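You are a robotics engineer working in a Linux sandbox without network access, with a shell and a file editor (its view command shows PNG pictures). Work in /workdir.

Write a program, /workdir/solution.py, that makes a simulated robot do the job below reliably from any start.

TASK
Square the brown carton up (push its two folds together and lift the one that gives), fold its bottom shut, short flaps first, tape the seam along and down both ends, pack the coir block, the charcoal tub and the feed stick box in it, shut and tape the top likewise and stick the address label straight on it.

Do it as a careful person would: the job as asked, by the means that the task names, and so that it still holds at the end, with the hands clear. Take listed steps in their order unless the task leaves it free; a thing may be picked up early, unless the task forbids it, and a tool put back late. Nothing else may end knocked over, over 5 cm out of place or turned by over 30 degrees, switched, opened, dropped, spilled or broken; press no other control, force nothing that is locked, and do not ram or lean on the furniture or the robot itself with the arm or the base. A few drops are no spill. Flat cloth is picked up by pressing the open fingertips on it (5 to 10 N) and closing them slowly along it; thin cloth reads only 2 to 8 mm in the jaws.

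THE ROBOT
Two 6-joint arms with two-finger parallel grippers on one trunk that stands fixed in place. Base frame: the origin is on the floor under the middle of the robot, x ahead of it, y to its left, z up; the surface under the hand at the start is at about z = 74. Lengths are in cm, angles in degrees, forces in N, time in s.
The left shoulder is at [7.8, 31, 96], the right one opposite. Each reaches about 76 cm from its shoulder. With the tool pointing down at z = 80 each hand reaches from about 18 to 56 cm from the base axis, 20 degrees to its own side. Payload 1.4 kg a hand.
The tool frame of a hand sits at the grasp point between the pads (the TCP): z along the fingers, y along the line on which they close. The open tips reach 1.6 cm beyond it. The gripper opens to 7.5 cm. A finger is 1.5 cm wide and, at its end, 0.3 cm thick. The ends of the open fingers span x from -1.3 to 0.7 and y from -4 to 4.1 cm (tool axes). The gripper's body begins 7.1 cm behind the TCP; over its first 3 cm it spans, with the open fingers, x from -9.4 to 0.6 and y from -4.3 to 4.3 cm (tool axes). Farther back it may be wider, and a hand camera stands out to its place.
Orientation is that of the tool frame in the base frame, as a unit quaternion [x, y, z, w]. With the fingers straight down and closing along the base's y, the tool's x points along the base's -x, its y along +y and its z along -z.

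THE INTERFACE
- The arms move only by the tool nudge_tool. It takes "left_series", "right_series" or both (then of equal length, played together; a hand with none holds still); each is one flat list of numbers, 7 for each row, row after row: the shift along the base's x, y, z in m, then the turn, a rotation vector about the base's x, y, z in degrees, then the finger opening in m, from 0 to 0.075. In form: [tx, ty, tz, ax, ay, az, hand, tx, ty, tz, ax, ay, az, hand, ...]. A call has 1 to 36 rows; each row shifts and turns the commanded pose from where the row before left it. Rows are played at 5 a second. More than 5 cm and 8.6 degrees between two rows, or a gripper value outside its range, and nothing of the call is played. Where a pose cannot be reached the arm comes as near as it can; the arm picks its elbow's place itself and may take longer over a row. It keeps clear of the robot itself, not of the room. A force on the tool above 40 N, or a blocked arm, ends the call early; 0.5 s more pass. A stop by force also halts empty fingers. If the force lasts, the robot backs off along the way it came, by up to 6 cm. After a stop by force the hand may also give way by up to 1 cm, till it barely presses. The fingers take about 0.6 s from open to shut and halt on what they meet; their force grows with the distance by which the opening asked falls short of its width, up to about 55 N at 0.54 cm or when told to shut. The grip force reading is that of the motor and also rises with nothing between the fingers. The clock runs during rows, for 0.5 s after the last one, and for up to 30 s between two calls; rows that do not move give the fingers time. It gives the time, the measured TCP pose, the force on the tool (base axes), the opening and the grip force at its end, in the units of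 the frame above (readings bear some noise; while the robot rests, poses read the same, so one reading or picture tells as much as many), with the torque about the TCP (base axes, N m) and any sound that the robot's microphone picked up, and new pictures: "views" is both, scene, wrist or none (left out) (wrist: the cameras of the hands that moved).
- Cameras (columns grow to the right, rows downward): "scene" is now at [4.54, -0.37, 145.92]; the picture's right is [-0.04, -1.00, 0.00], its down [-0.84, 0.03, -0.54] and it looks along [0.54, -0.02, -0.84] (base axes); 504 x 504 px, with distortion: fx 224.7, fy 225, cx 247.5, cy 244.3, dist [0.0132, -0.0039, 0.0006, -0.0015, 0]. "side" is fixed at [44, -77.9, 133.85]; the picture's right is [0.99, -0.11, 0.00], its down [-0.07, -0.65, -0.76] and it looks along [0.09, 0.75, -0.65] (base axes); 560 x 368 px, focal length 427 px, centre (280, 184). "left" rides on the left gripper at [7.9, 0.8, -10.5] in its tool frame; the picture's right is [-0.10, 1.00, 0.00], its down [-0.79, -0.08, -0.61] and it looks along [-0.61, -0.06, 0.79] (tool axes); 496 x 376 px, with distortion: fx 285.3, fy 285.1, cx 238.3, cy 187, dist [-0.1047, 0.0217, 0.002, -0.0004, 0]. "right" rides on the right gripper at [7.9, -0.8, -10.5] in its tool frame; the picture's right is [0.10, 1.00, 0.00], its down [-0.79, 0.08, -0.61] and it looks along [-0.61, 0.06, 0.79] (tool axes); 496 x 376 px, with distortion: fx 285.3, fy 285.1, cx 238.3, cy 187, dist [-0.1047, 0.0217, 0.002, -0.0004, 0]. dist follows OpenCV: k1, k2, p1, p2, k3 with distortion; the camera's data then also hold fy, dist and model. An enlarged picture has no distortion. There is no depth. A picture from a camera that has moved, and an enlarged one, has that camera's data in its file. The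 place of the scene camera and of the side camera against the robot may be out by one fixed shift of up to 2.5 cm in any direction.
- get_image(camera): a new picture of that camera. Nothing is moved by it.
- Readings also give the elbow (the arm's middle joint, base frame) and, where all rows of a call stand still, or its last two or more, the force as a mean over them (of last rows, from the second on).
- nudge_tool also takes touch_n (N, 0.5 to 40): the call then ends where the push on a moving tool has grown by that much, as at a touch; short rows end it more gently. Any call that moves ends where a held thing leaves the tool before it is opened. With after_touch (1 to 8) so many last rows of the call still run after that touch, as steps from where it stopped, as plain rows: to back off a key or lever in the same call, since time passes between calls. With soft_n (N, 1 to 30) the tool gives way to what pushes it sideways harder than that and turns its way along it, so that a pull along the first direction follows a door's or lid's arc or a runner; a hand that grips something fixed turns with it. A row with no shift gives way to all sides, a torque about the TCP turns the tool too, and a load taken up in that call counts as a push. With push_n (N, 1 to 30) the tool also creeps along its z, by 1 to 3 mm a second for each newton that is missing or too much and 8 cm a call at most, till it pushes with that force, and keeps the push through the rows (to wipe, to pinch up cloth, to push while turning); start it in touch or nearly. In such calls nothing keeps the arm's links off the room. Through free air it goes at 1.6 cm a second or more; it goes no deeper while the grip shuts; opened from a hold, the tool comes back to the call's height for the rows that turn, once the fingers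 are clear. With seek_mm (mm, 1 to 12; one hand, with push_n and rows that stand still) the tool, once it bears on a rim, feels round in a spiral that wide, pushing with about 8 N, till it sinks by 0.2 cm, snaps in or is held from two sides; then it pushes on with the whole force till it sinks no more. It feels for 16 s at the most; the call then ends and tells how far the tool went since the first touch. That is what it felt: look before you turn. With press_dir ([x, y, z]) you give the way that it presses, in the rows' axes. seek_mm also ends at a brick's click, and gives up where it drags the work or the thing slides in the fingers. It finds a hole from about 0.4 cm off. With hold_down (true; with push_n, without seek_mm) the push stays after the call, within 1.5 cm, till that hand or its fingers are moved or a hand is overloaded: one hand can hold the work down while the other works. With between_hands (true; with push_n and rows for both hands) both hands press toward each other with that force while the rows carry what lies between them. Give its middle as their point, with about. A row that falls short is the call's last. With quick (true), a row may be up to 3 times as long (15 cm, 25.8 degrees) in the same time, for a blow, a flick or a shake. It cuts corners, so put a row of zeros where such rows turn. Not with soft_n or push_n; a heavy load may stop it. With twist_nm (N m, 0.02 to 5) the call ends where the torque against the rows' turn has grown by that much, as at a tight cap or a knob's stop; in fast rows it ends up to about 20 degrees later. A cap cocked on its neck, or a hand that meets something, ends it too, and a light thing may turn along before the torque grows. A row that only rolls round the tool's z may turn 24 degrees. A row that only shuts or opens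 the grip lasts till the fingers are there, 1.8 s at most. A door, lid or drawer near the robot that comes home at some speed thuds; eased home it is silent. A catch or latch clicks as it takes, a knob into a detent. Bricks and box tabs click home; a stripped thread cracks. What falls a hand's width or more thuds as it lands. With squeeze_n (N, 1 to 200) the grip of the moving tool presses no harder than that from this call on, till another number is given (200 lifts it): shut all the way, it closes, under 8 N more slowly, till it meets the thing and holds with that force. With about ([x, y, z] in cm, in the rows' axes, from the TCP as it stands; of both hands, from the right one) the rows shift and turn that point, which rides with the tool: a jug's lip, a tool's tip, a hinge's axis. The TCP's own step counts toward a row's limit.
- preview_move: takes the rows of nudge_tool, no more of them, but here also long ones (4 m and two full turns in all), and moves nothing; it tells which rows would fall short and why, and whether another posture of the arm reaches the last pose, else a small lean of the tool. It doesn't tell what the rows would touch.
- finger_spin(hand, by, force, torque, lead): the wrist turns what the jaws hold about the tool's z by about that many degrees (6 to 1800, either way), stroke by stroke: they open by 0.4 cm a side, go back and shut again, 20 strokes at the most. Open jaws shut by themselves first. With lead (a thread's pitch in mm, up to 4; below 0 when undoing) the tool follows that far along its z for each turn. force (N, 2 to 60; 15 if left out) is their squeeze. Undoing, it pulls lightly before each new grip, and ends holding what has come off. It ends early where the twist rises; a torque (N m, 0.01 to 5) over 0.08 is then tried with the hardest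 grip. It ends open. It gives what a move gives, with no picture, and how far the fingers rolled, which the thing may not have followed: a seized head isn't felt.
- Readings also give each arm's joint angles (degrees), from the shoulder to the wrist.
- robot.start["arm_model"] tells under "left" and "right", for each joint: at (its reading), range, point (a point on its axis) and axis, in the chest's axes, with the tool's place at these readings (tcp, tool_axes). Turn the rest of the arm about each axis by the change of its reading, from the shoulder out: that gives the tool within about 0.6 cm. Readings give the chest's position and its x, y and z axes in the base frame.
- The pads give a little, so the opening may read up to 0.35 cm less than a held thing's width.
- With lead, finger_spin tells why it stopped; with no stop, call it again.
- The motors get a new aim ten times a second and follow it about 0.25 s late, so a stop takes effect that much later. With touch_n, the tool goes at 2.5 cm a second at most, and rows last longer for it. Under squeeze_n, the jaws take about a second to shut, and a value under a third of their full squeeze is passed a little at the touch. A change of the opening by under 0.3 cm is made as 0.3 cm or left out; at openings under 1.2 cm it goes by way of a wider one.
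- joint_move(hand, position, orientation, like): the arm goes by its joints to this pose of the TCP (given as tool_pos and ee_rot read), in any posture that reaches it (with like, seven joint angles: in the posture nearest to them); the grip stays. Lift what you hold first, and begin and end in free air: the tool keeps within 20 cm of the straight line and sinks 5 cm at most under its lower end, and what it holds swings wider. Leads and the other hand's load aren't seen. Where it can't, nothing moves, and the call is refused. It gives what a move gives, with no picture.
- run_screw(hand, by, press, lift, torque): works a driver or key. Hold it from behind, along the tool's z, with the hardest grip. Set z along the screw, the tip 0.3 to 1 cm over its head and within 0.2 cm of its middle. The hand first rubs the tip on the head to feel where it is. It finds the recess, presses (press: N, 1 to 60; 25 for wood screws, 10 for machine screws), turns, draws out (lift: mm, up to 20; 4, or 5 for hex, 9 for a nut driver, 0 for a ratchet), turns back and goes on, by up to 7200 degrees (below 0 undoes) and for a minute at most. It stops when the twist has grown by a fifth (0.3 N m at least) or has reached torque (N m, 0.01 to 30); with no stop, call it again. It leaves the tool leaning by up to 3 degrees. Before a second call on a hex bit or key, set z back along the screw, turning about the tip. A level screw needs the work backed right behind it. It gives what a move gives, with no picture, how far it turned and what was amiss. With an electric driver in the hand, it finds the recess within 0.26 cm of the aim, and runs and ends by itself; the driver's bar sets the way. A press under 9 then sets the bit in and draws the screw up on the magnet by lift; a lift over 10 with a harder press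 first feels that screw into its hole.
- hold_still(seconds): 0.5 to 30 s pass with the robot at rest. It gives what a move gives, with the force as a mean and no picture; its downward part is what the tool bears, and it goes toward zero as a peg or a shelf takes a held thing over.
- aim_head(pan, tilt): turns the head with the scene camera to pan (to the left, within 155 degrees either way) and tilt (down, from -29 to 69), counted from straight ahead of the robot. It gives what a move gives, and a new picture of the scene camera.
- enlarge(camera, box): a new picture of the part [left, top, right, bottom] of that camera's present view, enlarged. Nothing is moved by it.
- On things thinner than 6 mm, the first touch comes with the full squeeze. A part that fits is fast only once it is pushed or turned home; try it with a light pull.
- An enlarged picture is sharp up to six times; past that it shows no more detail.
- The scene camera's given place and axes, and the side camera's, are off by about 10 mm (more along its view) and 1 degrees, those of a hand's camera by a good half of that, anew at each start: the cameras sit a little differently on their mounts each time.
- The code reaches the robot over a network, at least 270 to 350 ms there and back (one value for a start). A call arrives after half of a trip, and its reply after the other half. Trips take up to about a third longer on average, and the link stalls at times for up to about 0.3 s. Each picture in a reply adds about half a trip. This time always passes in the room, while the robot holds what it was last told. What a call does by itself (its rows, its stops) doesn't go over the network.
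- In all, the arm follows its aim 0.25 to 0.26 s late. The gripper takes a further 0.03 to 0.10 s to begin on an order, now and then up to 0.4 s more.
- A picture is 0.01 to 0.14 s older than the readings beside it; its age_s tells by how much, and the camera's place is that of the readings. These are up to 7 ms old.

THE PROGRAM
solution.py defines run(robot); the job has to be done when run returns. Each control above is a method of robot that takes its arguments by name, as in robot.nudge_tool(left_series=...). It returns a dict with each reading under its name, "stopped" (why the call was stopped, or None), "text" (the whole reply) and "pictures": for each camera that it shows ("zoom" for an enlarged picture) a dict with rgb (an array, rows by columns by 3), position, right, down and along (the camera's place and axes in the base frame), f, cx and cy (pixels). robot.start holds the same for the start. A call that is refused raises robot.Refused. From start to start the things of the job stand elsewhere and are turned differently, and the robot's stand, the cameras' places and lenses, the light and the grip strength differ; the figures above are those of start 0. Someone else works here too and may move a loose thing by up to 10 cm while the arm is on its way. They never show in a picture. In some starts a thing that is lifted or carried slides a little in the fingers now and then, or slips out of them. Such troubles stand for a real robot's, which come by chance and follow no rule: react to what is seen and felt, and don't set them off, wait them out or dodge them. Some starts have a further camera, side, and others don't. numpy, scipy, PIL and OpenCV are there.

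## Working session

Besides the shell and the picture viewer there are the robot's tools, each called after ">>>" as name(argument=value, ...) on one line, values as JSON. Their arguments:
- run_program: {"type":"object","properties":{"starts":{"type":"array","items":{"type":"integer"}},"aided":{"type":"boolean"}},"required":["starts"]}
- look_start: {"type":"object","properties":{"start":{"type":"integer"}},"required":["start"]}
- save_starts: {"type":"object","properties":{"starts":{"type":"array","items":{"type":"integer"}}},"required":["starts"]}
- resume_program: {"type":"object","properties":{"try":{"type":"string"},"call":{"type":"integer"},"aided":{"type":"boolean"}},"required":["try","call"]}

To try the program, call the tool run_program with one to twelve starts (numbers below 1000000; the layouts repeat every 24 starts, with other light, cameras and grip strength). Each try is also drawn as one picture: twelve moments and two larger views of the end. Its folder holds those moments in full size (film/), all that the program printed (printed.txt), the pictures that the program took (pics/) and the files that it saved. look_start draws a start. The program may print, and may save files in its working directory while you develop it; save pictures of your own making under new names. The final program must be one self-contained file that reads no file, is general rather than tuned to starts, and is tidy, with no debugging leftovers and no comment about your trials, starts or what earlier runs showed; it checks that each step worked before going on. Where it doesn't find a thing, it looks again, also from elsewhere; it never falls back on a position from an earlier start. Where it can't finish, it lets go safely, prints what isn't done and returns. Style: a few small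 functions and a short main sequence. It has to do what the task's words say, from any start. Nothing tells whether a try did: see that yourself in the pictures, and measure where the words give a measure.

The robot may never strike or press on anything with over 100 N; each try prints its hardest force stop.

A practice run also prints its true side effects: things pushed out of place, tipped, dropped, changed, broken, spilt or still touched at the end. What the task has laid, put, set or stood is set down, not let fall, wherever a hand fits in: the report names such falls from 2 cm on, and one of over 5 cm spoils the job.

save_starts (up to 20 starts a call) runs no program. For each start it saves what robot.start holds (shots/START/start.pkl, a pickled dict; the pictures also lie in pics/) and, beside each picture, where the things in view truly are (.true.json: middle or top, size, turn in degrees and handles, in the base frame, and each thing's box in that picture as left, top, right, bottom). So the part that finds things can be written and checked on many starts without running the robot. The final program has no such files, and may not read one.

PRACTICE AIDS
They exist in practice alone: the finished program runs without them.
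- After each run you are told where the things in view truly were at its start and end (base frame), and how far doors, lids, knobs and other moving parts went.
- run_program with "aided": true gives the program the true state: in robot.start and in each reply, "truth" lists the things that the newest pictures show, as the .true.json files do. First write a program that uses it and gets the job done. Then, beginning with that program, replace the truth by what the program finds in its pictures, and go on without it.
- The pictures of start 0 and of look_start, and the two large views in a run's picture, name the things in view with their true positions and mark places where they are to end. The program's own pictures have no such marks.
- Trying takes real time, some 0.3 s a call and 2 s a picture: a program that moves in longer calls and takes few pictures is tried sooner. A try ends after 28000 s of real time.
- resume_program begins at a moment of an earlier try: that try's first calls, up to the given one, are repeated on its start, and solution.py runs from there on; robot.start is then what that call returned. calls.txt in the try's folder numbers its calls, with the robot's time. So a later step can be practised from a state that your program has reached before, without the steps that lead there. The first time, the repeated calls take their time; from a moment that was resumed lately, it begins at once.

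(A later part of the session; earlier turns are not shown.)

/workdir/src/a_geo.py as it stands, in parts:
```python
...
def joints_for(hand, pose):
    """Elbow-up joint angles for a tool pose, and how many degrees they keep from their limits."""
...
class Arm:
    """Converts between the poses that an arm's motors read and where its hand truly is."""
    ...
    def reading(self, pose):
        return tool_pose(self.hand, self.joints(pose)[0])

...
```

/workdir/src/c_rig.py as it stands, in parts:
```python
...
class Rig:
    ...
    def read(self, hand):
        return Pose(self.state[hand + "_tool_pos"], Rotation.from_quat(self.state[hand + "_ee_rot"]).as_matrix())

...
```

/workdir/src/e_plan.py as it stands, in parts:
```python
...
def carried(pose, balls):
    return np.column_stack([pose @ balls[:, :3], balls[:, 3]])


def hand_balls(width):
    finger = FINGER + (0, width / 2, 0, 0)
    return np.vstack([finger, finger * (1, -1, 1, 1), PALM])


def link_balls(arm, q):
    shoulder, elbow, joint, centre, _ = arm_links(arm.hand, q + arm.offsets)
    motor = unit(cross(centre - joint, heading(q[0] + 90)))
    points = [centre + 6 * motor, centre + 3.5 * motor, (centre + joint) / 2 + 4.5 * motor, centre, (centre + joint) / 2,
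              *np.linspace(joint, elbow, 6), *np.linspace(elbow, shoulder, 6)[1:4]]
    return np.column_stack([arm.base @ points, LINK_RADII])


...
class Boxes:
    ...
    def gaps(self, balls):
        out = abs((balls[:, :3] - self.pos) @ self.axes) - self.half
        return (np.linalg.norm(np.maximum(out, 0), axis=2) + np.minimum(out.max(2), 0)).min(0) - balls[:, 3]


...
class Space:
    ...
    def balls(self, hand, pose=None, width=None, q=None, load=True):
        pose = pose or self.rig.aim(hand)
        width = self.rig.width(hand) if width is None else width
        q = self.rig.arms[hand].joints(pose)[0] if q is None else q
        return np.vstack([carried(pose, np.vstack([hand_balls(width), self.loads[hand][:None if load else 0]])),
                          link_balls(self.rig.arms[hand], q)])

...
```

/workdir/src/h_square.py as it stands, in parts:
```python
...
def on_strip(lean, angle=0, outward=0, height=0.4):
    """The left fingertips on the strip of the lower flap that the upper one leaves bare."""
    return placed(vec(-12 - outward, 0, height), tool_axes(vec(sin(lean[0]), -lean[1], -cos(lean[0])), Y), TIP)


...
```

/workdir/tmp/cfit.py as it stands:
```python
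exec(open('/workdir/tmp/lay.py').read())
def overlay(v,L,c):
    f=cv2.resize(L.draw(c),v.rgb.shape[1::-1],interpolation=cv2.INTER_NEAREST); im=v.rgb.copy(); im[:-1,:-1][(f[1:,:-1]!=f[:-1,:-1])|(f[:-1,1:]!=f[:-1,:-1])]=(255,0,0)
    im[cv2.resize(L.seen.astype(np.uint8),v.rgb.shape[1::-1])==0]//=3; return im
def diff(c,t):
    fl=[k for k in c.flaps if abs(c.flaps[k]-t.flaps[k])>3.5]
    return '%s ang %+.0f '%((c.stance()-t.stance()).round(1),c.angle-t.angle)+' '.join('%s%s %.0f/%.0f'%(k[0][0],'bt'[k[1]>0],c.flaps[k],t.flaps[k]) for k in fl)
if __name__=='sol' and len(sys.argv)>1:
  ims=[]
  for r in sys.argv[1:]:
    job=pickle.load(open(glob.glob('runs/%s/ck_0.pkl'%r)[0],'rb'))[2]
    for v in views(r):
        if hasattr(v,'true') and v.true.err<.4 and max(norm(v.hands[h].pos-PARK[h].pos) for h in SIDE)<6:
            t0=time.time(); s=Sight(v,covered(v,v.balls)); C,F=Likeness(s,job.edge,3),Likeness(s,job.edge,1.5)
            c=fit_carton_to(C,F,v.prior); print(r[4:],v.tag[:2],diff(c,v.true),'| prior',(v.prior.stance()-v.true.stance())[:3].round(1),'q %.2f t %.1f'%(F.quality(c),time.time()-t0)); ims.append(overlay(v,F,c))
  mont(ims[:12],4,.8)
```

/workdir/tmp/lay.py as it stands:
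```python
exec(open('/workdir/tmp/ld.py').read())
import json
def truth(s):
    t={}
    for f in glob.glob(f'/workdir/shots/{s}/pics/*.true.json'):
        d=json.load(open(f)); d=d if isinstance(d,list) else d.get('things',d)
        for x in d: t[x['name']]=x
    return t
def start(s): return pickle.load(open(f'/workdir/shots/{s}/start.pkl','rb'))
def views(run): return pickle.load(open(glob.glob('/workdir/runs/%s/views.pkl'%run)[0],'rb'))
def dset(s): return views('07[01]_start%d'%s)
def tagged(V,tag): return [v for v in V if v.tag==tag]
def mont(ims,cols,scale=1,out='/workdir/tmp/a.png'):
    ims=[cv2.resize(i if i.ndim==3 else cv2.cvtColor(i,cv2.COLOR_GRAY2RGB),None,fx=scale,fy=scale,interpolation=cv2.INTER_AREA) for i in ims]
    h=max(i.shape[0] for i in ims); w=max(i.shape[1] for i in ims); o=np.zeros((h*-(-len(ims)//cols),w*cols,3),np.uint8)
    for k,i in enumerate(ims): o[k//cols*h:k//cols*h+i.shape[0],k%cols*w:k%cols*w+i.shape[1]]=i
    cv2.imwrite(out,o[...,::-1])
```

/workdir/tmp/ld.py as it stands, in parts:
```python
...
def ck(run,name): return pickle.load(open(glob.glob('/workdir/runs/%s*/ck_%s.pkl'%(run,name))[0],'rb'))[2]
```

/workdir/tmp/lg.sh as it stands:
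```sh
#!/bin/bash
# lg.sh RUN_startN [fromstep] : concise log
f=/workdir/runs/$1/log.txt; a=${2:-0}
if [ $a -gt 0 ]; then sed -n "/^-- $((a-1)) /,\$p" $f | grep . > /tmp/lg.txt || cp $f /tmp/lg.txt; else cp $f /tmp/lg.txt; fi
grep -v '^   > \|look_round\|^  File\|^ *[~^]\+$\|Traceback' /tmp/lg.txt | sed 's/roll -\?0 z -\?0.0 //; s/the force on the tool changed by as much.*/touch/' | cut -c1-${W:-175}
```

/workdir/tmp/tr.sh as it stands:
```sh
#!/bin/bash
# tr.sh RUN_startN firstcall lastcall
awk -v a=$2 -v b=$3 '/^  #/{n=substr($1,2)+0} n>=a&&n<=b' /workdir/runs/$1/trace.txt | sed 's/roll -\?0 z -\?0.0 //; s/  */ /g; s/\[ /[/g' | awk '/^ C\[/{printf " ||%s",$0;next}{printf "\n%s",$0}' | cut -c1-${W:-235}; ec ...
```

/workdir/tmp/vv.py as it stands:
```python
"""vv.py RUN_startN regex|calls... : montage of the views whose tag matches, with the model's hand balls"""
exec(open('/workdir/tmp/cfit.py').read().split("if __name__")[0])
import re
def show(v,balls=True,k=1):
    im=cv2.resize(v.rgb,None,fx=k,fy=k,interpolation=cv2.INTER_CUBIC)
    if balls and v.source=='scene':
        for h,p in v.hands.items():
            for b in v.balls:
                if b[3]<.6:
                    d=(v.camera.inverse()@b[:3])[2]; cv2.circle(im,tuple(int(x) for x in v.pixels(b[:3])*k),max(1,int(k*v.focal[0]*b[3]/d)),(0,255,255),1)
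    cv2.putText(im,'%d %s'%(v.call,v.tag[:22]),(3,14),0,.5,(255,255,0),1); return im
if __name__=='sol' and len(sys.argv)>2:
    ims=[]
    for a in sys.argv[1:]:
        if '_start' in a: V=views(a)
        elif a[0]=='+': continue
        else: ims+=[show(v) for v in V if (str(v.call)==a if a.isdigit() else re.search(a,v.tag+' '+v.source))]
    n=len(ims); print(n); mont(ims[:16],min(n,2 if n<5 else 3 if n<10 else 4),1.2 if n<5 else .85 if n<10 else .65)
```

```bash
cd /workdir && grep "roll \[\|centre" runs/082_start0/trace.txt | sed -n 1,12p; echo; grep "roll \[\|centre" runs/082_start2/trace.txt | sed -n 1,12p;  grep "roll \[\|centre" runs/082_start2/trace.txt | tail -9; grep "Trouble\|   no " runs/082_start6/log.txt; tmp/lg.sh 082_start6 | head -40
```

```text
      roll [-15.    2.5 -25.    0.    0. ] -> [  0.1 -15.2   2.5] F[-1. -1. -6.] .
      centre -1.10
      roll [-15.   -4.8 -25.    0.    0. ] -> [  0.  -15.4  -4.4] F[-1.  1. -4.] .
      roll [-12.5  -4.8 -25.    5.    0. ] -> [  0.2 -12.3  -4.6] F[-0. -3. -5.] r
      roll [-12.3  -3.2 -25.    4.2   0. ] -> [  0.1 -12.4  -3.3] F[ 2. -6. -5.] .
      roll [-12.4  -2.5 -25.    4.2   0. ] -> [  0.1 -12.3  -2.7] F[ 0. -4. -6.] .
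      roll [-12.4  -1.8 -25.    4.2   0. ] -> [  0.2 -12.4  -2. ] F[-1. -4. -6.] .
      roll [-12.4  -1.1 -25.    4.2   0. ] -> [  0.2 -12.3  -1.2] F[-0. -3. -6.] .
      roll [-12.4  -0.4 -25.    4.2   0. ] -> [  0.2 -12.4  -0.5] F[ 1. -3. -6.] .
      roll [-12.4   0.3 -25.    4.2   0. ] -> [  0.2 -11.8   0.6] F[ 0. -3. -4.] .
      roll [-12.4   1.  -25.    4.2   0. ] -> [-0.5 -9.3  2. ] F[-0. -1. -5.] .
      roll [-11.4   1.2 -25.    1.   -7. ] -> [ -0.5 -11.1   0.6] F[-1. -1. -1.] .

      roll [-15.    2.5 -25.    0.    0. ] -> [  0.  -15.4   2.5] F[ 0. -0. -5.] .
      centre -0.35
      roll [-15.   -4.8 -25.    0.    0. ] -> [  0.1 -15.3  -4.5] F[-0. -1. -3.] .
      roll [-12.5  -4.8 -25.    5.    0. ] -> [  0.2 -12.6  -4.7] F[ 1. -8. -4.] r
      roll [-12.6  -3.2 -25.    4.2   0. ] -> [  0.2 -12.7  -3.3] F[-0. -5. -6.] r
      roll [-12.7  -2.5 -25.    4.2   0. ] -> [  0.1 -12.7  -2.5] F[ 0. -4. -5.] .
      roll [-12.7  -1.8 -25.    4.2   0. ] -> [  0.1 -12.7  -1.8] F[-0. -3. -6.] .
      roll [-12.7  -1.1 -25.    4.2   0. ] -> [  0.2 -12.7  -1.1] F[ 1. -4. -7.] .
      roll [-12.7  -0.4 -25.    4.2   0. ] -> [  0.2 -12.5  -0.2] F[-0. -5. -4.] r
      roll [-12.7   0.3 -25.    4.2   0. ] -> [-0.6 -9.6  1.5] F[-0.  2. -6.] r
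      roll [-11.7   1.2 -25.    1.   -7. ] -> [ -0.6 -10.8   0.9] F[ 0. -2.  0.] .
      centre -0.25
      roll [ 9.2  1.2 45.   1.  -6. ] -> [-0.2  9.5  1.1] F[-1. -1.  0.] r
      roll [ 9.9  1.2 45.   1.  -6. ] -> [-0.2 10.2  1.1] F[-2. -2.  2.] .
      roll [10.6  1.2 45.   1.  -6. ] -> [-0.2 10.7  1.1] F[-1. -3.  2.] .
      roll [11.3  1.2 45.   1.  -6. ] -> [-0.5 12.9 -0.4] F[-2. -2. -4.] .
      roll [12.1 -1.3 45.  -4.5  0. ] -> [ 0.  11.8 -0.9] F[ 1.  5. -4.] r
      roll [12.1 -3.3 45.  -4.5  0. ] -> [ 0.1 11.8 -2.9] F[-1.  4. -3.] r
      roll [12.1 -4.8 45.  -4.5  0. ] -> [ 0.1 11.8 -4.4] F[-1.  5. -2.] .
      roll [12.1 -4.8 35.  -4.5  0. ] -> [ 0.3 12.1 -4.3] F[ 1.  5. -5.] S
      roll [16.1  3.  35.   0.   0. ] -> [-3.6 12.3  1.6] F[ -0.  -1. -16.] .
Trouble: the left hand felt nothing where it should have.
Trouble: the left hand felt nothing where it should have.
Trouble: the left hand felt nothing where it should have.
Trouble: a short flap stands too high.
Trouble: a move was stopped in row 18 (right hand): the force on the tool passed its limit at 42 N (the readings are from after the stop).
Trouble: a short flap stands too high.
Trouble: the carton is not to be made out.
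Trouble: the carton is not to be made out.
Trouble: the carton is not to be made out.
-- 0 find the things done, call 40, t 152, real 265
    locate:1090  tape g P(38.1,-51.8,74.0;5) err [-0.5 -0.7] -0
    confirm:1124  tape g P(39.3,-51.3,74.0;4) err [ 0.7 -0.2] -1
    confirm:1124  tape g P(41.0,-51.3,74.0;4) err [ 2.4 -0.2] -1
    locate:1090  tape g P(37.3,-63.9,74.0;36) err [-0.7 -0.8] 0
-- 1 lay the tape gun ready done, call 53, t 190, real 320
    again P(43.1,-14.5,74.0;2) P(42.9,-14.4,74.0;2)
Trouble: the left hand felt nothing where it should have.
    again P(43.1,-14.6,74.0;3) P(42.9,-14.4,74.0;2)
Trouble: the left hand felt nothing where it should have.
    again P(43.0,-14.5,74.0;3) P(42.9,-14.4,74.0;2)
Trouble: the left hand felt nothing where it should have.
    again P(43.1,-14.5,74.0;2) P(42.9,-14.4,74.0;2)
    again P(43.1,-14.5,74.0;2) P(42.9,-14.4,74.0;2)
  !! #116 ease_open:1476 move. ["left hand out of reach, approached as far as the arm can: row 13 (row 13: the arm would meet the robot's body; short by 0.8 cm and 0.0 degrees
    saw C[ 43.9 -21.1   0.1   0. ] ang 28  q0.95  err [ 0.  -0.9 -0.8  0. ] ang -1 
    saw C[ 44.1 -21.5   0.1   0. ] ang 85  q0.86  err [-0.1 -0.9 -0.8 -0. ] ang -0 
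-- 2 square the carton up done, call 134, t 430, real 697
    saw C[ 42.  -20.6  29.5  90. ] ang 84 bb=-5 lb=2 q0.92  err [-0.1 -0.8 -0.8  0. ] ang +0 
-- 3 stand it bottom up done, call 147, t 468, real 771
    saw C[ 41.8 -20.5  30.7  90. ] ang 84 bb=-5 lb=23 q0.91  err [-0.2 -0.7 -0.6  0.1] ang -0 
    saw C[ 42.1 -21.2  31.6  90. ] ang 83 bb=-6 lb=22 rb=19 q0.94  err [-0.1 -0.8 -1.1  0.1] ang +0 
    saw C[ 42.7 -20.1  35.2  90. ] ang 84 bb=-7 fb=-6 lb=41 rb=28 q0.77  err [-0.2 -0.7 -0.9 -0.3] ang +0 
  !! #185 overbend:1748 set_. ['stopped in row 2 (left hand): the held thing left the tool; the commanded pose is now the measured one']
    saw C[ 42.4 -20.3  32.5  90. ] ang 88 bb=-8 fb=-6 lb=96 rb=28 q0.78  err [-0.3 -0.9 -1.3  0.3] ang +0 
Trouble: a short flap stands too high.
    saw C[ 42.4 -20.3  32.5  90. ] ang 88 bb=-8 fb=-6 lb=96 rb=28 q0.77  err [-0.3 -0.9 -0.9  0.1] ang +0 
  !! #203 push_flaps:1718 move. ['stopped in row 18 (right hand): the force on the tool passed its limit at 42 N (the readings are from after the stop); the commanded pose is 
Trouble: a move was stopped in row 18 (right hand): the force on the tool passed its limit at 42 N (the readings are from after the stop).
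    saw C[ 42.4 -17.2  31.6  90. ] ang 87 bb=-8 fb=-6 lb=84 rb=31 q0.72 SEARCHED no truth
    saw C[ 42.5 -20.9  30.2  90. ] ang 87 bb=-8 fb=-6 lb=86 rb=31 q0.78  err [-0.3 -0.8 -0.9 -0. ] ang -0 ft 0/-7
    saw C[ 42.7 -19.3  30.1  90. ] ang 88 bb=-8 fb=-6 lb=87 rb=32 q0.71 SEARCHED err [-0.3 -0.9 -1.2  0. ] ang +0 
Trouble: a short flap stands too high.
    saw C[ 42.8 -19.3  30.2  90. ] ang 88 bb=-8 fb=-6 lb=87 rb=32 q0.70 SEARCHED no truth
    saw C[ 42.9 -18.9  29.5  90. ] ang 88 bb=-7 fb=-6 lb=86 rb=47 q0.68 SEARCHED no truth
    saw C[ 43.2 -20.2  31.2  90. ] ang 87 bb=-7 fb=-6 lb=86 rb=90 q0.57 SEARCHED no truth
Trouble: the carton is not to be made out.
    saw C[ 43.2 -20.2  31.2  90. ] ang 87 bb=-7 fb=-6 lb=86 rb=90 q0.57 SEARCHED no truth
Trouble: the carton is not to be made out.
    saw C[ 43.2 -20.2  31.2  90. ] ang 87 bb=-7 fb=-6 lb=86 rb=90 q0.57 SEARCHED no truth
```

```bash
cd /workdir && W=260 tmp/tr.sh 082_start6 54 70; grep -c "robot's body" runs/08[0-2]*/trace.txt runs/07[5-9]*/trace.txt | grep -v ":0"; python tmp/vv.py 082_start6 147 176 186 204 2>&1 | tail -3
```

```text
 #54 t195 ease_open:1463 trav. R tip[41.2 -42.4 76.6] lag[0. -0.1 -0. ] F[-4. 2. 2.] w0.00 || C[43.3 -21. 2.5 0. ] roll 0 z 0.1 ang 2 
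 #55 t196 ease_open:1464 move. R tip[41.2 -42.4 75.7] lag[0.1 -0.1 0.1] F[-1. 0. 2.] w0.00 || C[43.3 -21. 2.5 0. ] roll 0 z 0.1 ang 2 
 #56 t199 ease_open:1465 touc. R tip[41.2 -42.4 73.6] lag[0. 0. 0.] F[3. -1. 2.] w0.00 || C[43.3 -21. 2.5 0. ] roll 0 z 0.1 ang 2 
 #57 t201 ease_open:1465 touc. R tip[41.1 -42.4 73.6] lag[0. 0. 0.] F[4. -2. 2.] w0.00 || C[43.3 -21. 2.5 0. ] roll 0 z 0.1 ang 2 
 again P(43.1,-14.5,74.0;2) P(42.9,-14.4,74.0;2)
 #59 t211 ease_open:1463 trav. L tip[29.1 -14.9 76.6] lag[-0. 0.2 0. ] F[0. 2. 0.] w0.00 || C[43.3 -21. 2.5 -0. ] roll 0 z 0.1 ang 2 
 #60 t212 ease_open:1464 move. L tip[29.1 -14.9 75.5] lag[-0. 0.1 0. ] F[-2. 6. 2.] w0.00 || C[43.3 -21. 2.5 -0. ] roll 0 z 0.1 ang 2 
 #61 t215 ease_open:1465 touc. L tip[29.2 -14.9 74.1] lag[0. 0. 0.] F[-1. 4. 4.] w0.00 || C[43.3 -21. 2.5 -0. ] roll 0 z 0.1 ang 2 
Trouble: the left hand felt nothing where it should have.
 #62 t216 back_off:2311 let_. L tip[29.7 -15. 74.6] lag[0.6 -0. 0.5] F[0. -1. 5.] w1.47 || C[43.3 -21. 2.5 -0. ] roll 0 z 0.1 ang 2 
 #63 t220 withdraw:867 move. L tip[29.7 -14.9 93.7] lag[-0. 0.1 -0.4] F[0. -4. -0.] w1.50 || C[43.3 -21. 2.5 -0. ] roll 0 z 0.1 ang 2 
 #64 t221 back_off:2311 let_. R tip[41.1 -41.8 73.7] lag[-0.1 0.6 0.1] F[-2. 2. 3.] w1.50 || C[43.3 -21. 2.5 -0. ] roll 0 z 0.1 ang 2 
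 #65 t223 withdraw:867 move. R tip[41.2 -42.3 77.9] lag[0. 0.2 -0.2] F[-3. 2. -1.] w1.50 || C[43.3 -21. 2.5 -0. ] roll 0 z 0.1 ang 2 
 #66 t229 back_off:2318 park. L tip[24.3 40.8 97.4] lag[-0.1 -0.1 -0.1] F[1. -0. 1.] w1.50 || C[43.3 -21. 2.5 0. ] ang 2 
 #67 t233 back_off:2318 park. R tip[19.6 -58.4 98.1] lag[0. 0.1 -0.1] F[2. -3. 1.] w1.50 || C[43.3 -21.1 2.4 0.5] roll 0 z -0.1 ang 2 
 > open the carton P(43.1,-14.6,74.0;3) room 0.9 0s
 > square the carton 36 0.15 room 0.7 0s
 > square the carton 0 room 2.6 0s
 #69 t238 ease_open:1463 trav. R tip[41.4 -42.4 76.4] lag[0. -0. -0.3] F[-6. 2. 1.] w0.00 || C[43.3 -21. 2.5 0. ] ang 2 
 #70 t239 ease_open:1464 move. R tip[41.5 -42.4 75.5] lag[0.2 -0. -0.1] F[-1. 1. 1.] w0.00 || C[43.3 -21. 2.5 0. ] ang 2 

runs/082_start6/trace.txt:1
                          ~~~~^^^^^^^^^^^^^^^^^^^^^^^^^^^^^^^^^^^^^^^^^^^^^^^^^^^^^^^^^^^^^^^^^^^^^^^^^^^^^^^^^^^^^
  File "<string>", line 15, in mont
ValueError: max() iterable argument is empty
```

```bash
cd /workdir && cat tmp/ld.py | head -30; W=260 tmp/tr.sh 082_start6 108 118; grep "#61 \|#116 " runs/082_start6/calls.txt | cut -c1-300; grep -h "^ *61\b" runs/082_start6/calls.txt | cut -c1-400
```

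```text
import glob,sys,types,pickle
__name__='sol'
exec(''.join(open(f).read() for f in sorted(glob.glob('/workdir/src/[a-y]_*.py'))+['/workdir/src/dev1.py']))
m=types.ModuleType('sol'); m.__dict__.update(globals()); sys.modules['sol']=m
def ck(run,name): return pickle.load(open(glob.glob('/workdir/runs/%s*/ck_%s.pkl'%(run,name))[0],'rb'))[2]

 #108 t342 ease_open:1465 touc. L tip[29.2 -15. 74.2] lag[0. 0. 0.] F[-0. -3. 0.] w0.00 || C[43.3 -21. 2.5 -0. ] roll 0 z 0.1 ang 2 
 #109 t343 ease_open:1465 touc. L tip[29.2 -15. 74.2] lag[0. 0. 0.] F[-0. -1. 1.] w0.00 || C[43.3 -21. 2.5 -0. ] roll 0 z 0.1 ang 2 
 again P(43.1,-14.5,74.0;2) P(42.9,-14.4,74.0;2)
 #111 t350 ease_open:1471 move. L tip[30.9 -14.8 73.9] lag[2. -1.3 2.6] F[-4. -1. 19.] w0.00 || C[43.8 -21.2 0.4 -0. ] roll 0 z 0.1 ang 2 
 #112 t353 ease_open:1472 move. R tip[40.9 -39.9 73.6] lag[0.4 -1.5 -0.2] F[2. -7. 2.] w0.00 L tip[30.9 -15. 74. ] lag[2. -0.1 2.5] F[-3. 2. 17.] w0.00 || C[43.9 -21.2 0.5 -0. ] roll 0 z 0.1 ang 2 
 #113 t357 ease_open:1474 move. R tip[41.1 -38.1 80.1] lag[0.5 -1.3 -0.4] F[2. -5. -1.] w0.00 || C[43.9 -20.2 0.7 0. ] ang 28 
 #114 t363 ease_open:1474 move. R tip[40.8 -26.8 86.9] lag[0.3 -0.7 -0.2] F[4. -3. 2.] w0.00 || C[43.9 -14.4 0.7 -0. ] roll -0 z 0.1 ang 84 
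 #115 t367 ease_open:1475 move. R tip[41.3 -40.4 84.2] lag[0.1 0. -0.2] F[-2. 1. -0.] w0.00 L tip[31. -14.8 74. ] lag[2. -1.3 2.6] F[-3. -3. 18.] w0.00 || C[43.9 -20.2 0.8 0. ] roll -0 z 0.1 ang 29 
 #116 t371 ease_open:1476 move. L tip[26.7 -15.2 78.4] lag[0. 0. 0.] F[1. -4. -3.] w0.00 || C[43.9 -20.2 0.8 -0. ] roll 0 z 0.1 ang 29 
 !! #116 ease_open:1476 move. ["left hand out of reach, approached as far as the arm can: row 13 (row 13: the arm would meet the robot's body; short by 0.8 cm and 0.0 degrees)"]
 #118 t378 see_carton:1330 park. L tip[24.5 40.8 97.8] lag[0.2 0. 0.2] F[2. 1. 1.] w0.00 || C[43.9 -20.2 0.8 -0. ] roll -0 z 0.1 ang 29 

61 214.7 s nudge_tool
```

```bash
cd /workdir && grep -n '!!' src/*.py | cut -c1-330; cat tmp/vv.py; ls runs/082_start6; cat > tmp/t8.py <<'E'
exec(open('/workdir/tmp/lay.py').read())
job=ck('082_start6',1); S=job.space; A=job.rig.arms['left']; flat=job.carton.pose
print(flat.pos,job.edge)
for o,h in((2,.1),(2,-1.4),(0,.4),(5,5)):
    P=flat@on_strip((36,.15),0,o,h); R=A.reading(P); b=np.vstack([carried(R,hand_balls(0)),link_balls(Arm('left'),joints_for('left',R)[0])]); g=S.stand.gaps(b[:-2]); 
    print(o,h,(R.pos-P.pos).round(1),'true gap %.1f'%S.stand.gaps(S.balls('left',P,0)[:-2]).min(),'reading gap %.1f'%g.min(),g.argmin()-len(b),b[g.argmin()].round(1))
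E
python tmp/t8.py
```

```text
src/dev1.py:54:        log('  !! #%d %s'%(s.robot.n,who),[l[:170] for l in st['text'].split('\n') if 'reach' in l or l.startswith('stopped')])
"""vv.py RUN_startN regex|calls... : montage of the views whose tag matches, with the model's hand balls"""
exec(open('/workdir/tmp/cfit.py').read().split("if __name__")[0])
import re
def show(v,balls=True,k=1):
    im=cv2.resize(v.rgb,None,fx=k,fy=k,interpolation=cv2.INTER_CUBIC)
    if balls and v.source=='scene':
        for h,p in v.hands.items():
            for b in v.balls:
                if b[3]<.6:
                    d=(v.camera.inverse()@b[:3])[2]; cv2.circle(im,tuple(int(x) for x in v.pixels(b[:3])*k),max(1,int(k*v.focal[0]*b[3]/d)),(0,255,255),1)
    cv2.putText(im,'%d %s'%(v.call,v.tag[:22]),(3,14),0,.5,(255,255,0),1); return im
if __name__=='sol' and len(sys.argv)>2:
    ims=[]
    for a in sys.argv[1:]:
        if '_start' in a: V=views(a)
        elif a[0]=='+': continue
        else: ims+=[show(v) for v in V if (str(v.call)==a if a.isdigit() else re.search(a,v.tag+' '+v.source))]
    n=len(ims); print(n); mont(ims[:16],min(n,2 if n<5 else 3 if n<10 else 4),1.2 if n<5 else .85 if n<10 else .65)
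calls.txt
ck_0.pkl
ck_1.pkl
ck_2.pkl
ck_3.pkl
film
film.png
log.txt
pics
printed.txt
solution.py
trace.txt
views.pkl
[ 43.11 -14.52  74.  ] 19.5
2 0.1 [-0.9 -1.3  1.1] true gap 0.1 reading gap -1.2 -11 [ 16.8 -17.7  90.1   4.1]
2 -1.4 [-0.9 -1.3  1.1] true gap 0.1 reading gap -1.3 -11 [ 16.8 -17.8  88.6   4.1]
0 0.4 [-0.8 -1.2  1.2] true gap 2.1 reading gap 0.9 -11 [ 18.8 -17.6  90.4   4.1]
5 5 [-1.  -1.2  1.1] true gap 0.7 reading gap 0.1 -16 [16.1 -6.4 87.9  2. ]
```

```bash
cd /workdir && W=250 tmp/tr.sh 082_start6 164 208 | cut -c1-250; python - <<'E'
exec(open('/workdir/tmp/lay.py').read())
print([(v.call,v.tag[:10]) for v in views('082_start6') if v.call>140])
E
```

```text
 #164 t520 crease:1686 move. R tip[44.8 -27.5 94.4] lag[0.1 0.3 -0.2] F[-1. -0. 0.] w0.25 || C[42.4 -20.1 33.4 90.1] ang 82 bb=-5 lb=23 rb=43
 #165 t522 crease:1687 move. R tip[45.1 -29.1 95.5] lag[-0.1 -0. 0. ] F[-2. 0. -0.] w0.25 || C[42.3 -20.3 32.4 90. ] ang 82 bb=-5 lb=23 rb=23
 #166 t524 crease:1688 set_. R tip[45.1 -29.1 95.5] lag[-0.1 0. -0. ] F[1. 0. 0.] w1.96 || C[42.3 -20.4 32.6 89.9] roll -0 z -0.1 ang 82 bb=-5 lb=23 rb=19
 #167 t525 crease:1689 move. R tip[43.2 -28.4 99.2] lag[0. -0.2 -0.1] F[-0. -1. -1.] w1.96 || C[42.3 -20.4 32.6 89.9] roll -0 z -0.1 ang 82 bb=-5 lb=23 rb=19
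 #169 t533 see_carton:1330 park. R tip[19.6 -58.7 98.3] lag[0. -0.2 0.1] F[0. -0. 2.] w1.96 || C[42.2 -20.4 32.7 89.9] roll -0 z -0.1 ang 82 rb=19
 saw C[42.1 -21.2 31.6 90. ] ang 83 bb=-6 lb=22 rb=19 q0.94 err [-0.1 -0.8 -1.1 0.1] ang +0 
 > push a flap in (array([0.4, -0.5, -0.8]), array([-0.8, 0.2, -0.5])) room 1.6 0s
 > push a flap in (array([0.2, 0.6, -0.8]), array([-0.6, 0.7, 0.3])) room 0.2 1s
 #172 t545 push_flaps:1714 trav. L tip[35.9 -11.3 97.5] lag[-0.2 0. 0.1] F[-3. 5. -2.] w0.00 || C[42.3 -20.4 32.5 89.9] roll 0 z -0.1 ang 82 bb=-5 lb=23 rb=19
 #173 t550 push_flaps:1714 trav. R tip[48. -31.2 97.4] lag[-0.1 -0.1 -0. ] F[-7. 3. -2.] w0.00 || C[42.3 -20.4 32.5 89.9] roll -0 z -0.1 ang 82 bb=-5 lb=23 rb=19
 #175 t556 push_flaps:1718 move. L tip[40.8 -16.1 92.1] lag[2.1 0.9 2.2] F[-0. 13. 22.] w0.00 R tip[46.6 -25.2 92.9] lag[1.1 0.2 3. ] F[1. -16. 34.] w0.00 || C[44.7 -19.2 32.9 90. ] roll 0 z -0.4 ang 83 bb=-6 fb=-22 lb=76 rb=54 ft=-20
 #176 t560 push_flaps:1719 move. L tip[37.4 -14. 96.8] lag[-0. 0.1 0. ] F[3. -4. 2.] w0.00 R tip[46.8 -28.4 96.7] lag[-0. -0.1 -0.1] F[-6. 3. -1.] w0.00 || C[43. -19.4 35.9 90.1] roll -0 z -0.1 ang 84 bb=-6 fb=-8 lb=40 rb=29 ft=-6
 #178 t567 see_carton:1330 park. L tip[24.4 41. 97.6] lag[0.1 0.2 0.1] F[3. 2. 1.] w0.00 || C[43. -19.4 35.9 90. ] roll 0 z -0.1 ang 84 bb=-6 fb=-8 lb=40 rb=29 bt=7 ft=-6
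 #179 t572 see_carton:1330 park. R tip[19.7 -58.6 98.3] lag[0.1 -0.1 0.1] F[-1. 0. 1.] w0.00 || C[43. -19.5 36.7 90.2] roll -0 z -0.2 ang 82 fb=-8 rb=29
 saw C[42.7 -20.1 35.2 90. ] ang 84 bb=-7 fb=-6 lb=41 rb=28 q0.77 err [-0.2 -0.7 -0.9 -0.3] ang +0 
 > overbend a short flap left -8 20 1 4 room 1.5 1s
 #182 t588 overbend:1744 trav. L tip[33.1 -13.7 94.9] lag[-0.2 0.1 0.1] F[-4. 7. -2.] w5.66 || C[43. -19.4 35.9 90. ] roll -0 z -0.1 ang 84 bb=-6 fb=-8 lb=40 rb=29 bt=7 ft=-6
 #184 t594 overbend:1746 feel. L tip[34. -15.2 87.7] lag[0.1 -0.4 0.6] F[-1. 1. 5.] w5.68 || C[42.8 -19.3 35.5 90. ] roll 0 z -0.1 ang 87 bb=-6 fb=-8 lb=117 rb=29 bt=7 ft=-5
 #185 t597 overbend:1748 set_. L tip[33.7 -14.9 87.1] lag[0. 0. 0.] F[1. -1. 2.] w3.08 || C[43.2 -20. 35.6 90.1] roll 0 z -0.1 ang 87 bb=-6 fb=-8 lb=145 rb=29 bt=7 ft=-5
 !! #185 overbend:1748 set_. ['stopped in row 2 (left hand): the held thing left the tool; the commanded pose is now the measured one']
 #187 t614 overbend:1750 set_. L tip[33.8 -15. 87.2] lag[0. -0.1 0.1] F[0. -0. 0.] w5.68 || C[43.2 -20. 35.6 90.1] roll 0 z -0.1 ang 87 bb=-6 fb=-8 lb=129 rb=29 bt=7 ft=-5
 #188 t616 overbend:1751 move. L tip[33.2 -13.8 94.7] lag[-0. 0. -0.1] F[-1. 2. -2.] w5.68 || C[42.7 -19.4 33.6 90. ] roll -0 z -0.1 ang 87 bb=-6 fb=-8 lb=98 rb=29 bt=7 ft=-5
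 #190 t624 see_carton:1330 park. L tip[24.4 40.9 97.6] lag[0. 0.1 0. ] F[-0. -0. -0.] w5.68 || C[42.7 -19.4 33.8 89.7] roll 0 z -0.1 ang 87 fb=-8 rb=29
 saw C[42.4 -20.3 32.5 90. ] ang 88 bb=-8 fb=-6 lb=96 rb=28 q0.78 err [-0.3 -0.9 -1.3 0.3] ang +0 
Trouble: a short flap stands too high.
 #193 t631 back_off:2311 let_. L tip[24.4 40.9 97.6] lag[0. 0.1 0. ] F[1. -1. 0.] w7.20 || C[42.7 -19.4 33.8 89.7] roll 0 z -0.1 ang 87 fb=-8 rb=29
 #194 t632 withdraw:867 move. L tip[24.6 41.2 100.5] lag[0.1 0. -0. ] F[-2. -2. -1.] w7.20 || C[42.7 -19.4 33.8 89.7] roll 0 z -0.1 ang 87 fb=-8 rb=29
 #195 t634 back_off:2311 let_. R tip[19.7 -58.6 98.3] lag[0. -0. 0.] F[-0. 0. 1.] w1.50 || C[42.7 -19.4 33.8 89.7] roll 0 z -0.1 ang 87 fb=-8 rb=29
 #196 t635 withdraw:867 move. R tip[19.6 -58.5 99.8] lag[0. -0. 0.] F[-1. 2. -2.] w1.50 || C[42.7 -19.4 33.5 89.9] roll -0 z -0.1 ang 88 fb=-8 rb=29
 saw C[42.4 -20.3 32.5 90. ] ang 88 bb=-8 fb=-6 lb=96 rb=28 q0.77 err [-0.3 -0.9 -0.9 0.1] ang +0 
 > push a flap in (array([0.4, -0.5, -0.8]), array([-0.8, 0.2, -0.5])) room 1.5 0s
 > push a flap in (array([0.2, 0.6, -0.8]), array([-0.8, 0.5, 0.2])) room 0.5 1s
 #200 t649 push_flaps:1714 trav. L tip[36.6 -11.3 97.4] lag[-0. 0.1 0. ] F[-4. 4. -2.] w0.00 || C[42.7 -19.4 33.6 90. ] roll -0 z -0.1 ang 87 bb=-6 fb=-8 lb=98 rb=29 bt=7 ft=-5
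 #201 t654 push_flaps:1714 trav. R tip[48.1 -29.1 97.5] lag[0. 0.1 0.1] F[5. -3. 2.] w0.00 || C[42.7 -19.4 33.6 90.1] roll -0 z -0.1 ang 87 bb=-6 fb=-8 lb=98 rb=29 ft=-5
 #203 t660 push_flaps:1718 move. L tip[39.6 -16.1 90.2] lag[0. 0. 0.] F[3. -2. -0.] w0.00 R tip[45.7 -23.5 93.9] lag[0. 0. 0.] F[-1. -0. 6.] w0.00 || C[43.5 -17.4 33.6 89.8] roll 0 z -0.1 ang 87 bb=-6 fb=-9 lb=103 rb=58 bt=6 ft=-9
 !! #203 push_flaps:1718 move. ['stopped in row 18 (right hand): the force on the tool passed its limit at 42 N (the readings are from after the stop); the commanded pose is now the measured one']
Trouble: a move was stopped in row 18 (right hand): the force on the tool passed its limit at 42 N (the readings are from after the stop).
 #204 t662 back_off:2311 let_. L tip[39.6 -16.1 90.2] lag[-0. 0. -0.] F[2. -4. 1.] w1.50 || C[43.5 -17.4 33.6 89.8] roll 0 z -0.1 ang 87 bb=-6 fb=-9 lb=105 rb=58 bt=6 ft=-9
 #205 t664 withdraw:867 move. L tip[39.6 -16. 94.6] lag[-0. 0. -0.1] F[-1. 2. -3.] w1.50 || C[43.5 -17.4 33.5 89.9] roll 0 z -0.1 ang 87 bb=-6 fb=-9 lb=99 rb=58 ft=-9
 #206 t665 back_off:2311 let_. R tip[45.9 -23.4 94.1] lag[0.2 0.1 0.3] F[-2. -0. 7.] w1.45 || C[43.4 -17.4 33.5 90. ] roll -0 z -0.1 ang 88 bb=-6 fb=-12 lb=88 rb=58 ft=-8
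 #207 t667 withdraw:867 move. R tip[45.9 -24. 99.3] lag[-0. -0.5 -0.8] F[-1. 1. -0.] w1.50 || C[42.7 -16.3 32.4 89.8] roll 0 z -0.1 ang 87 bb=-6 fb=-8 lb=88 rb=32 bt=6 ft=-8
 #208 t672 back_off:2318 park. L tip[24.2 41. 97.6] lag[-0.1 0.2 0.1] F[3. 1. 1.] w1.50 || C[42.7 -16.3 32.5 89.9] roll 0 z -0.1 ang 87 bb=-6 fb=-8 lb=88 rb=32 bt=6 ft=-8

[(144, '3 carton_l'), (146, '3 carton_l'), (149, '4 carton_l'), (156, '4 carton_l'), (158, '4 carton_l'), (161, '4 carton_l'), (168, '4 carton_l'), (170, '4 carton_l'), (174, '4 carton_l'), (177, '4 carton_l'), (180, '4 carton_l'), (183, '4 carton_l'), (189, '4 carton_l'), (191, '4 carton_l'), (197, '4 carton_l'), (198, '4 carton_l'), (202, '4 carton_l'), (210, '4 carton_l'), (211, '4 carton_l'), (212, '4 carton_l'), (213, '4 carton_l'), (218, '4 carton_l'), (225, '4 carton_l'), (229, '4 carton_l'), (233, '4 carton_l'), (236, '4 carton_l'), (239, '4 carton_l'), (240, '4 carton_l'), (241, '4 carton_l'), (247, '4 carton_l'), (248, '4 carton_l'), (249, '4 carton_l'), (250, '4 carton_l'), (254, '4 carton_l'), (257, '4 carton_l'), (260, '4 carton_l'), (261, '4 carton_l'), (262, '4 carton_l'), (265, '4 carton_l'), (271, '4 carton_l'), (273, '4 carton_l'), (274, '4 carton_l'), (275, '4 carton_l'), (281, '4 carton_l'), (282, '4 carton_l'), (283, '4 carton_l'), (284, '4 carton_l'), (289, '4 carton_l'), (290, '4 carton_l'), (291, '4 carton_l'), (292, '4 carton_l')]
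```

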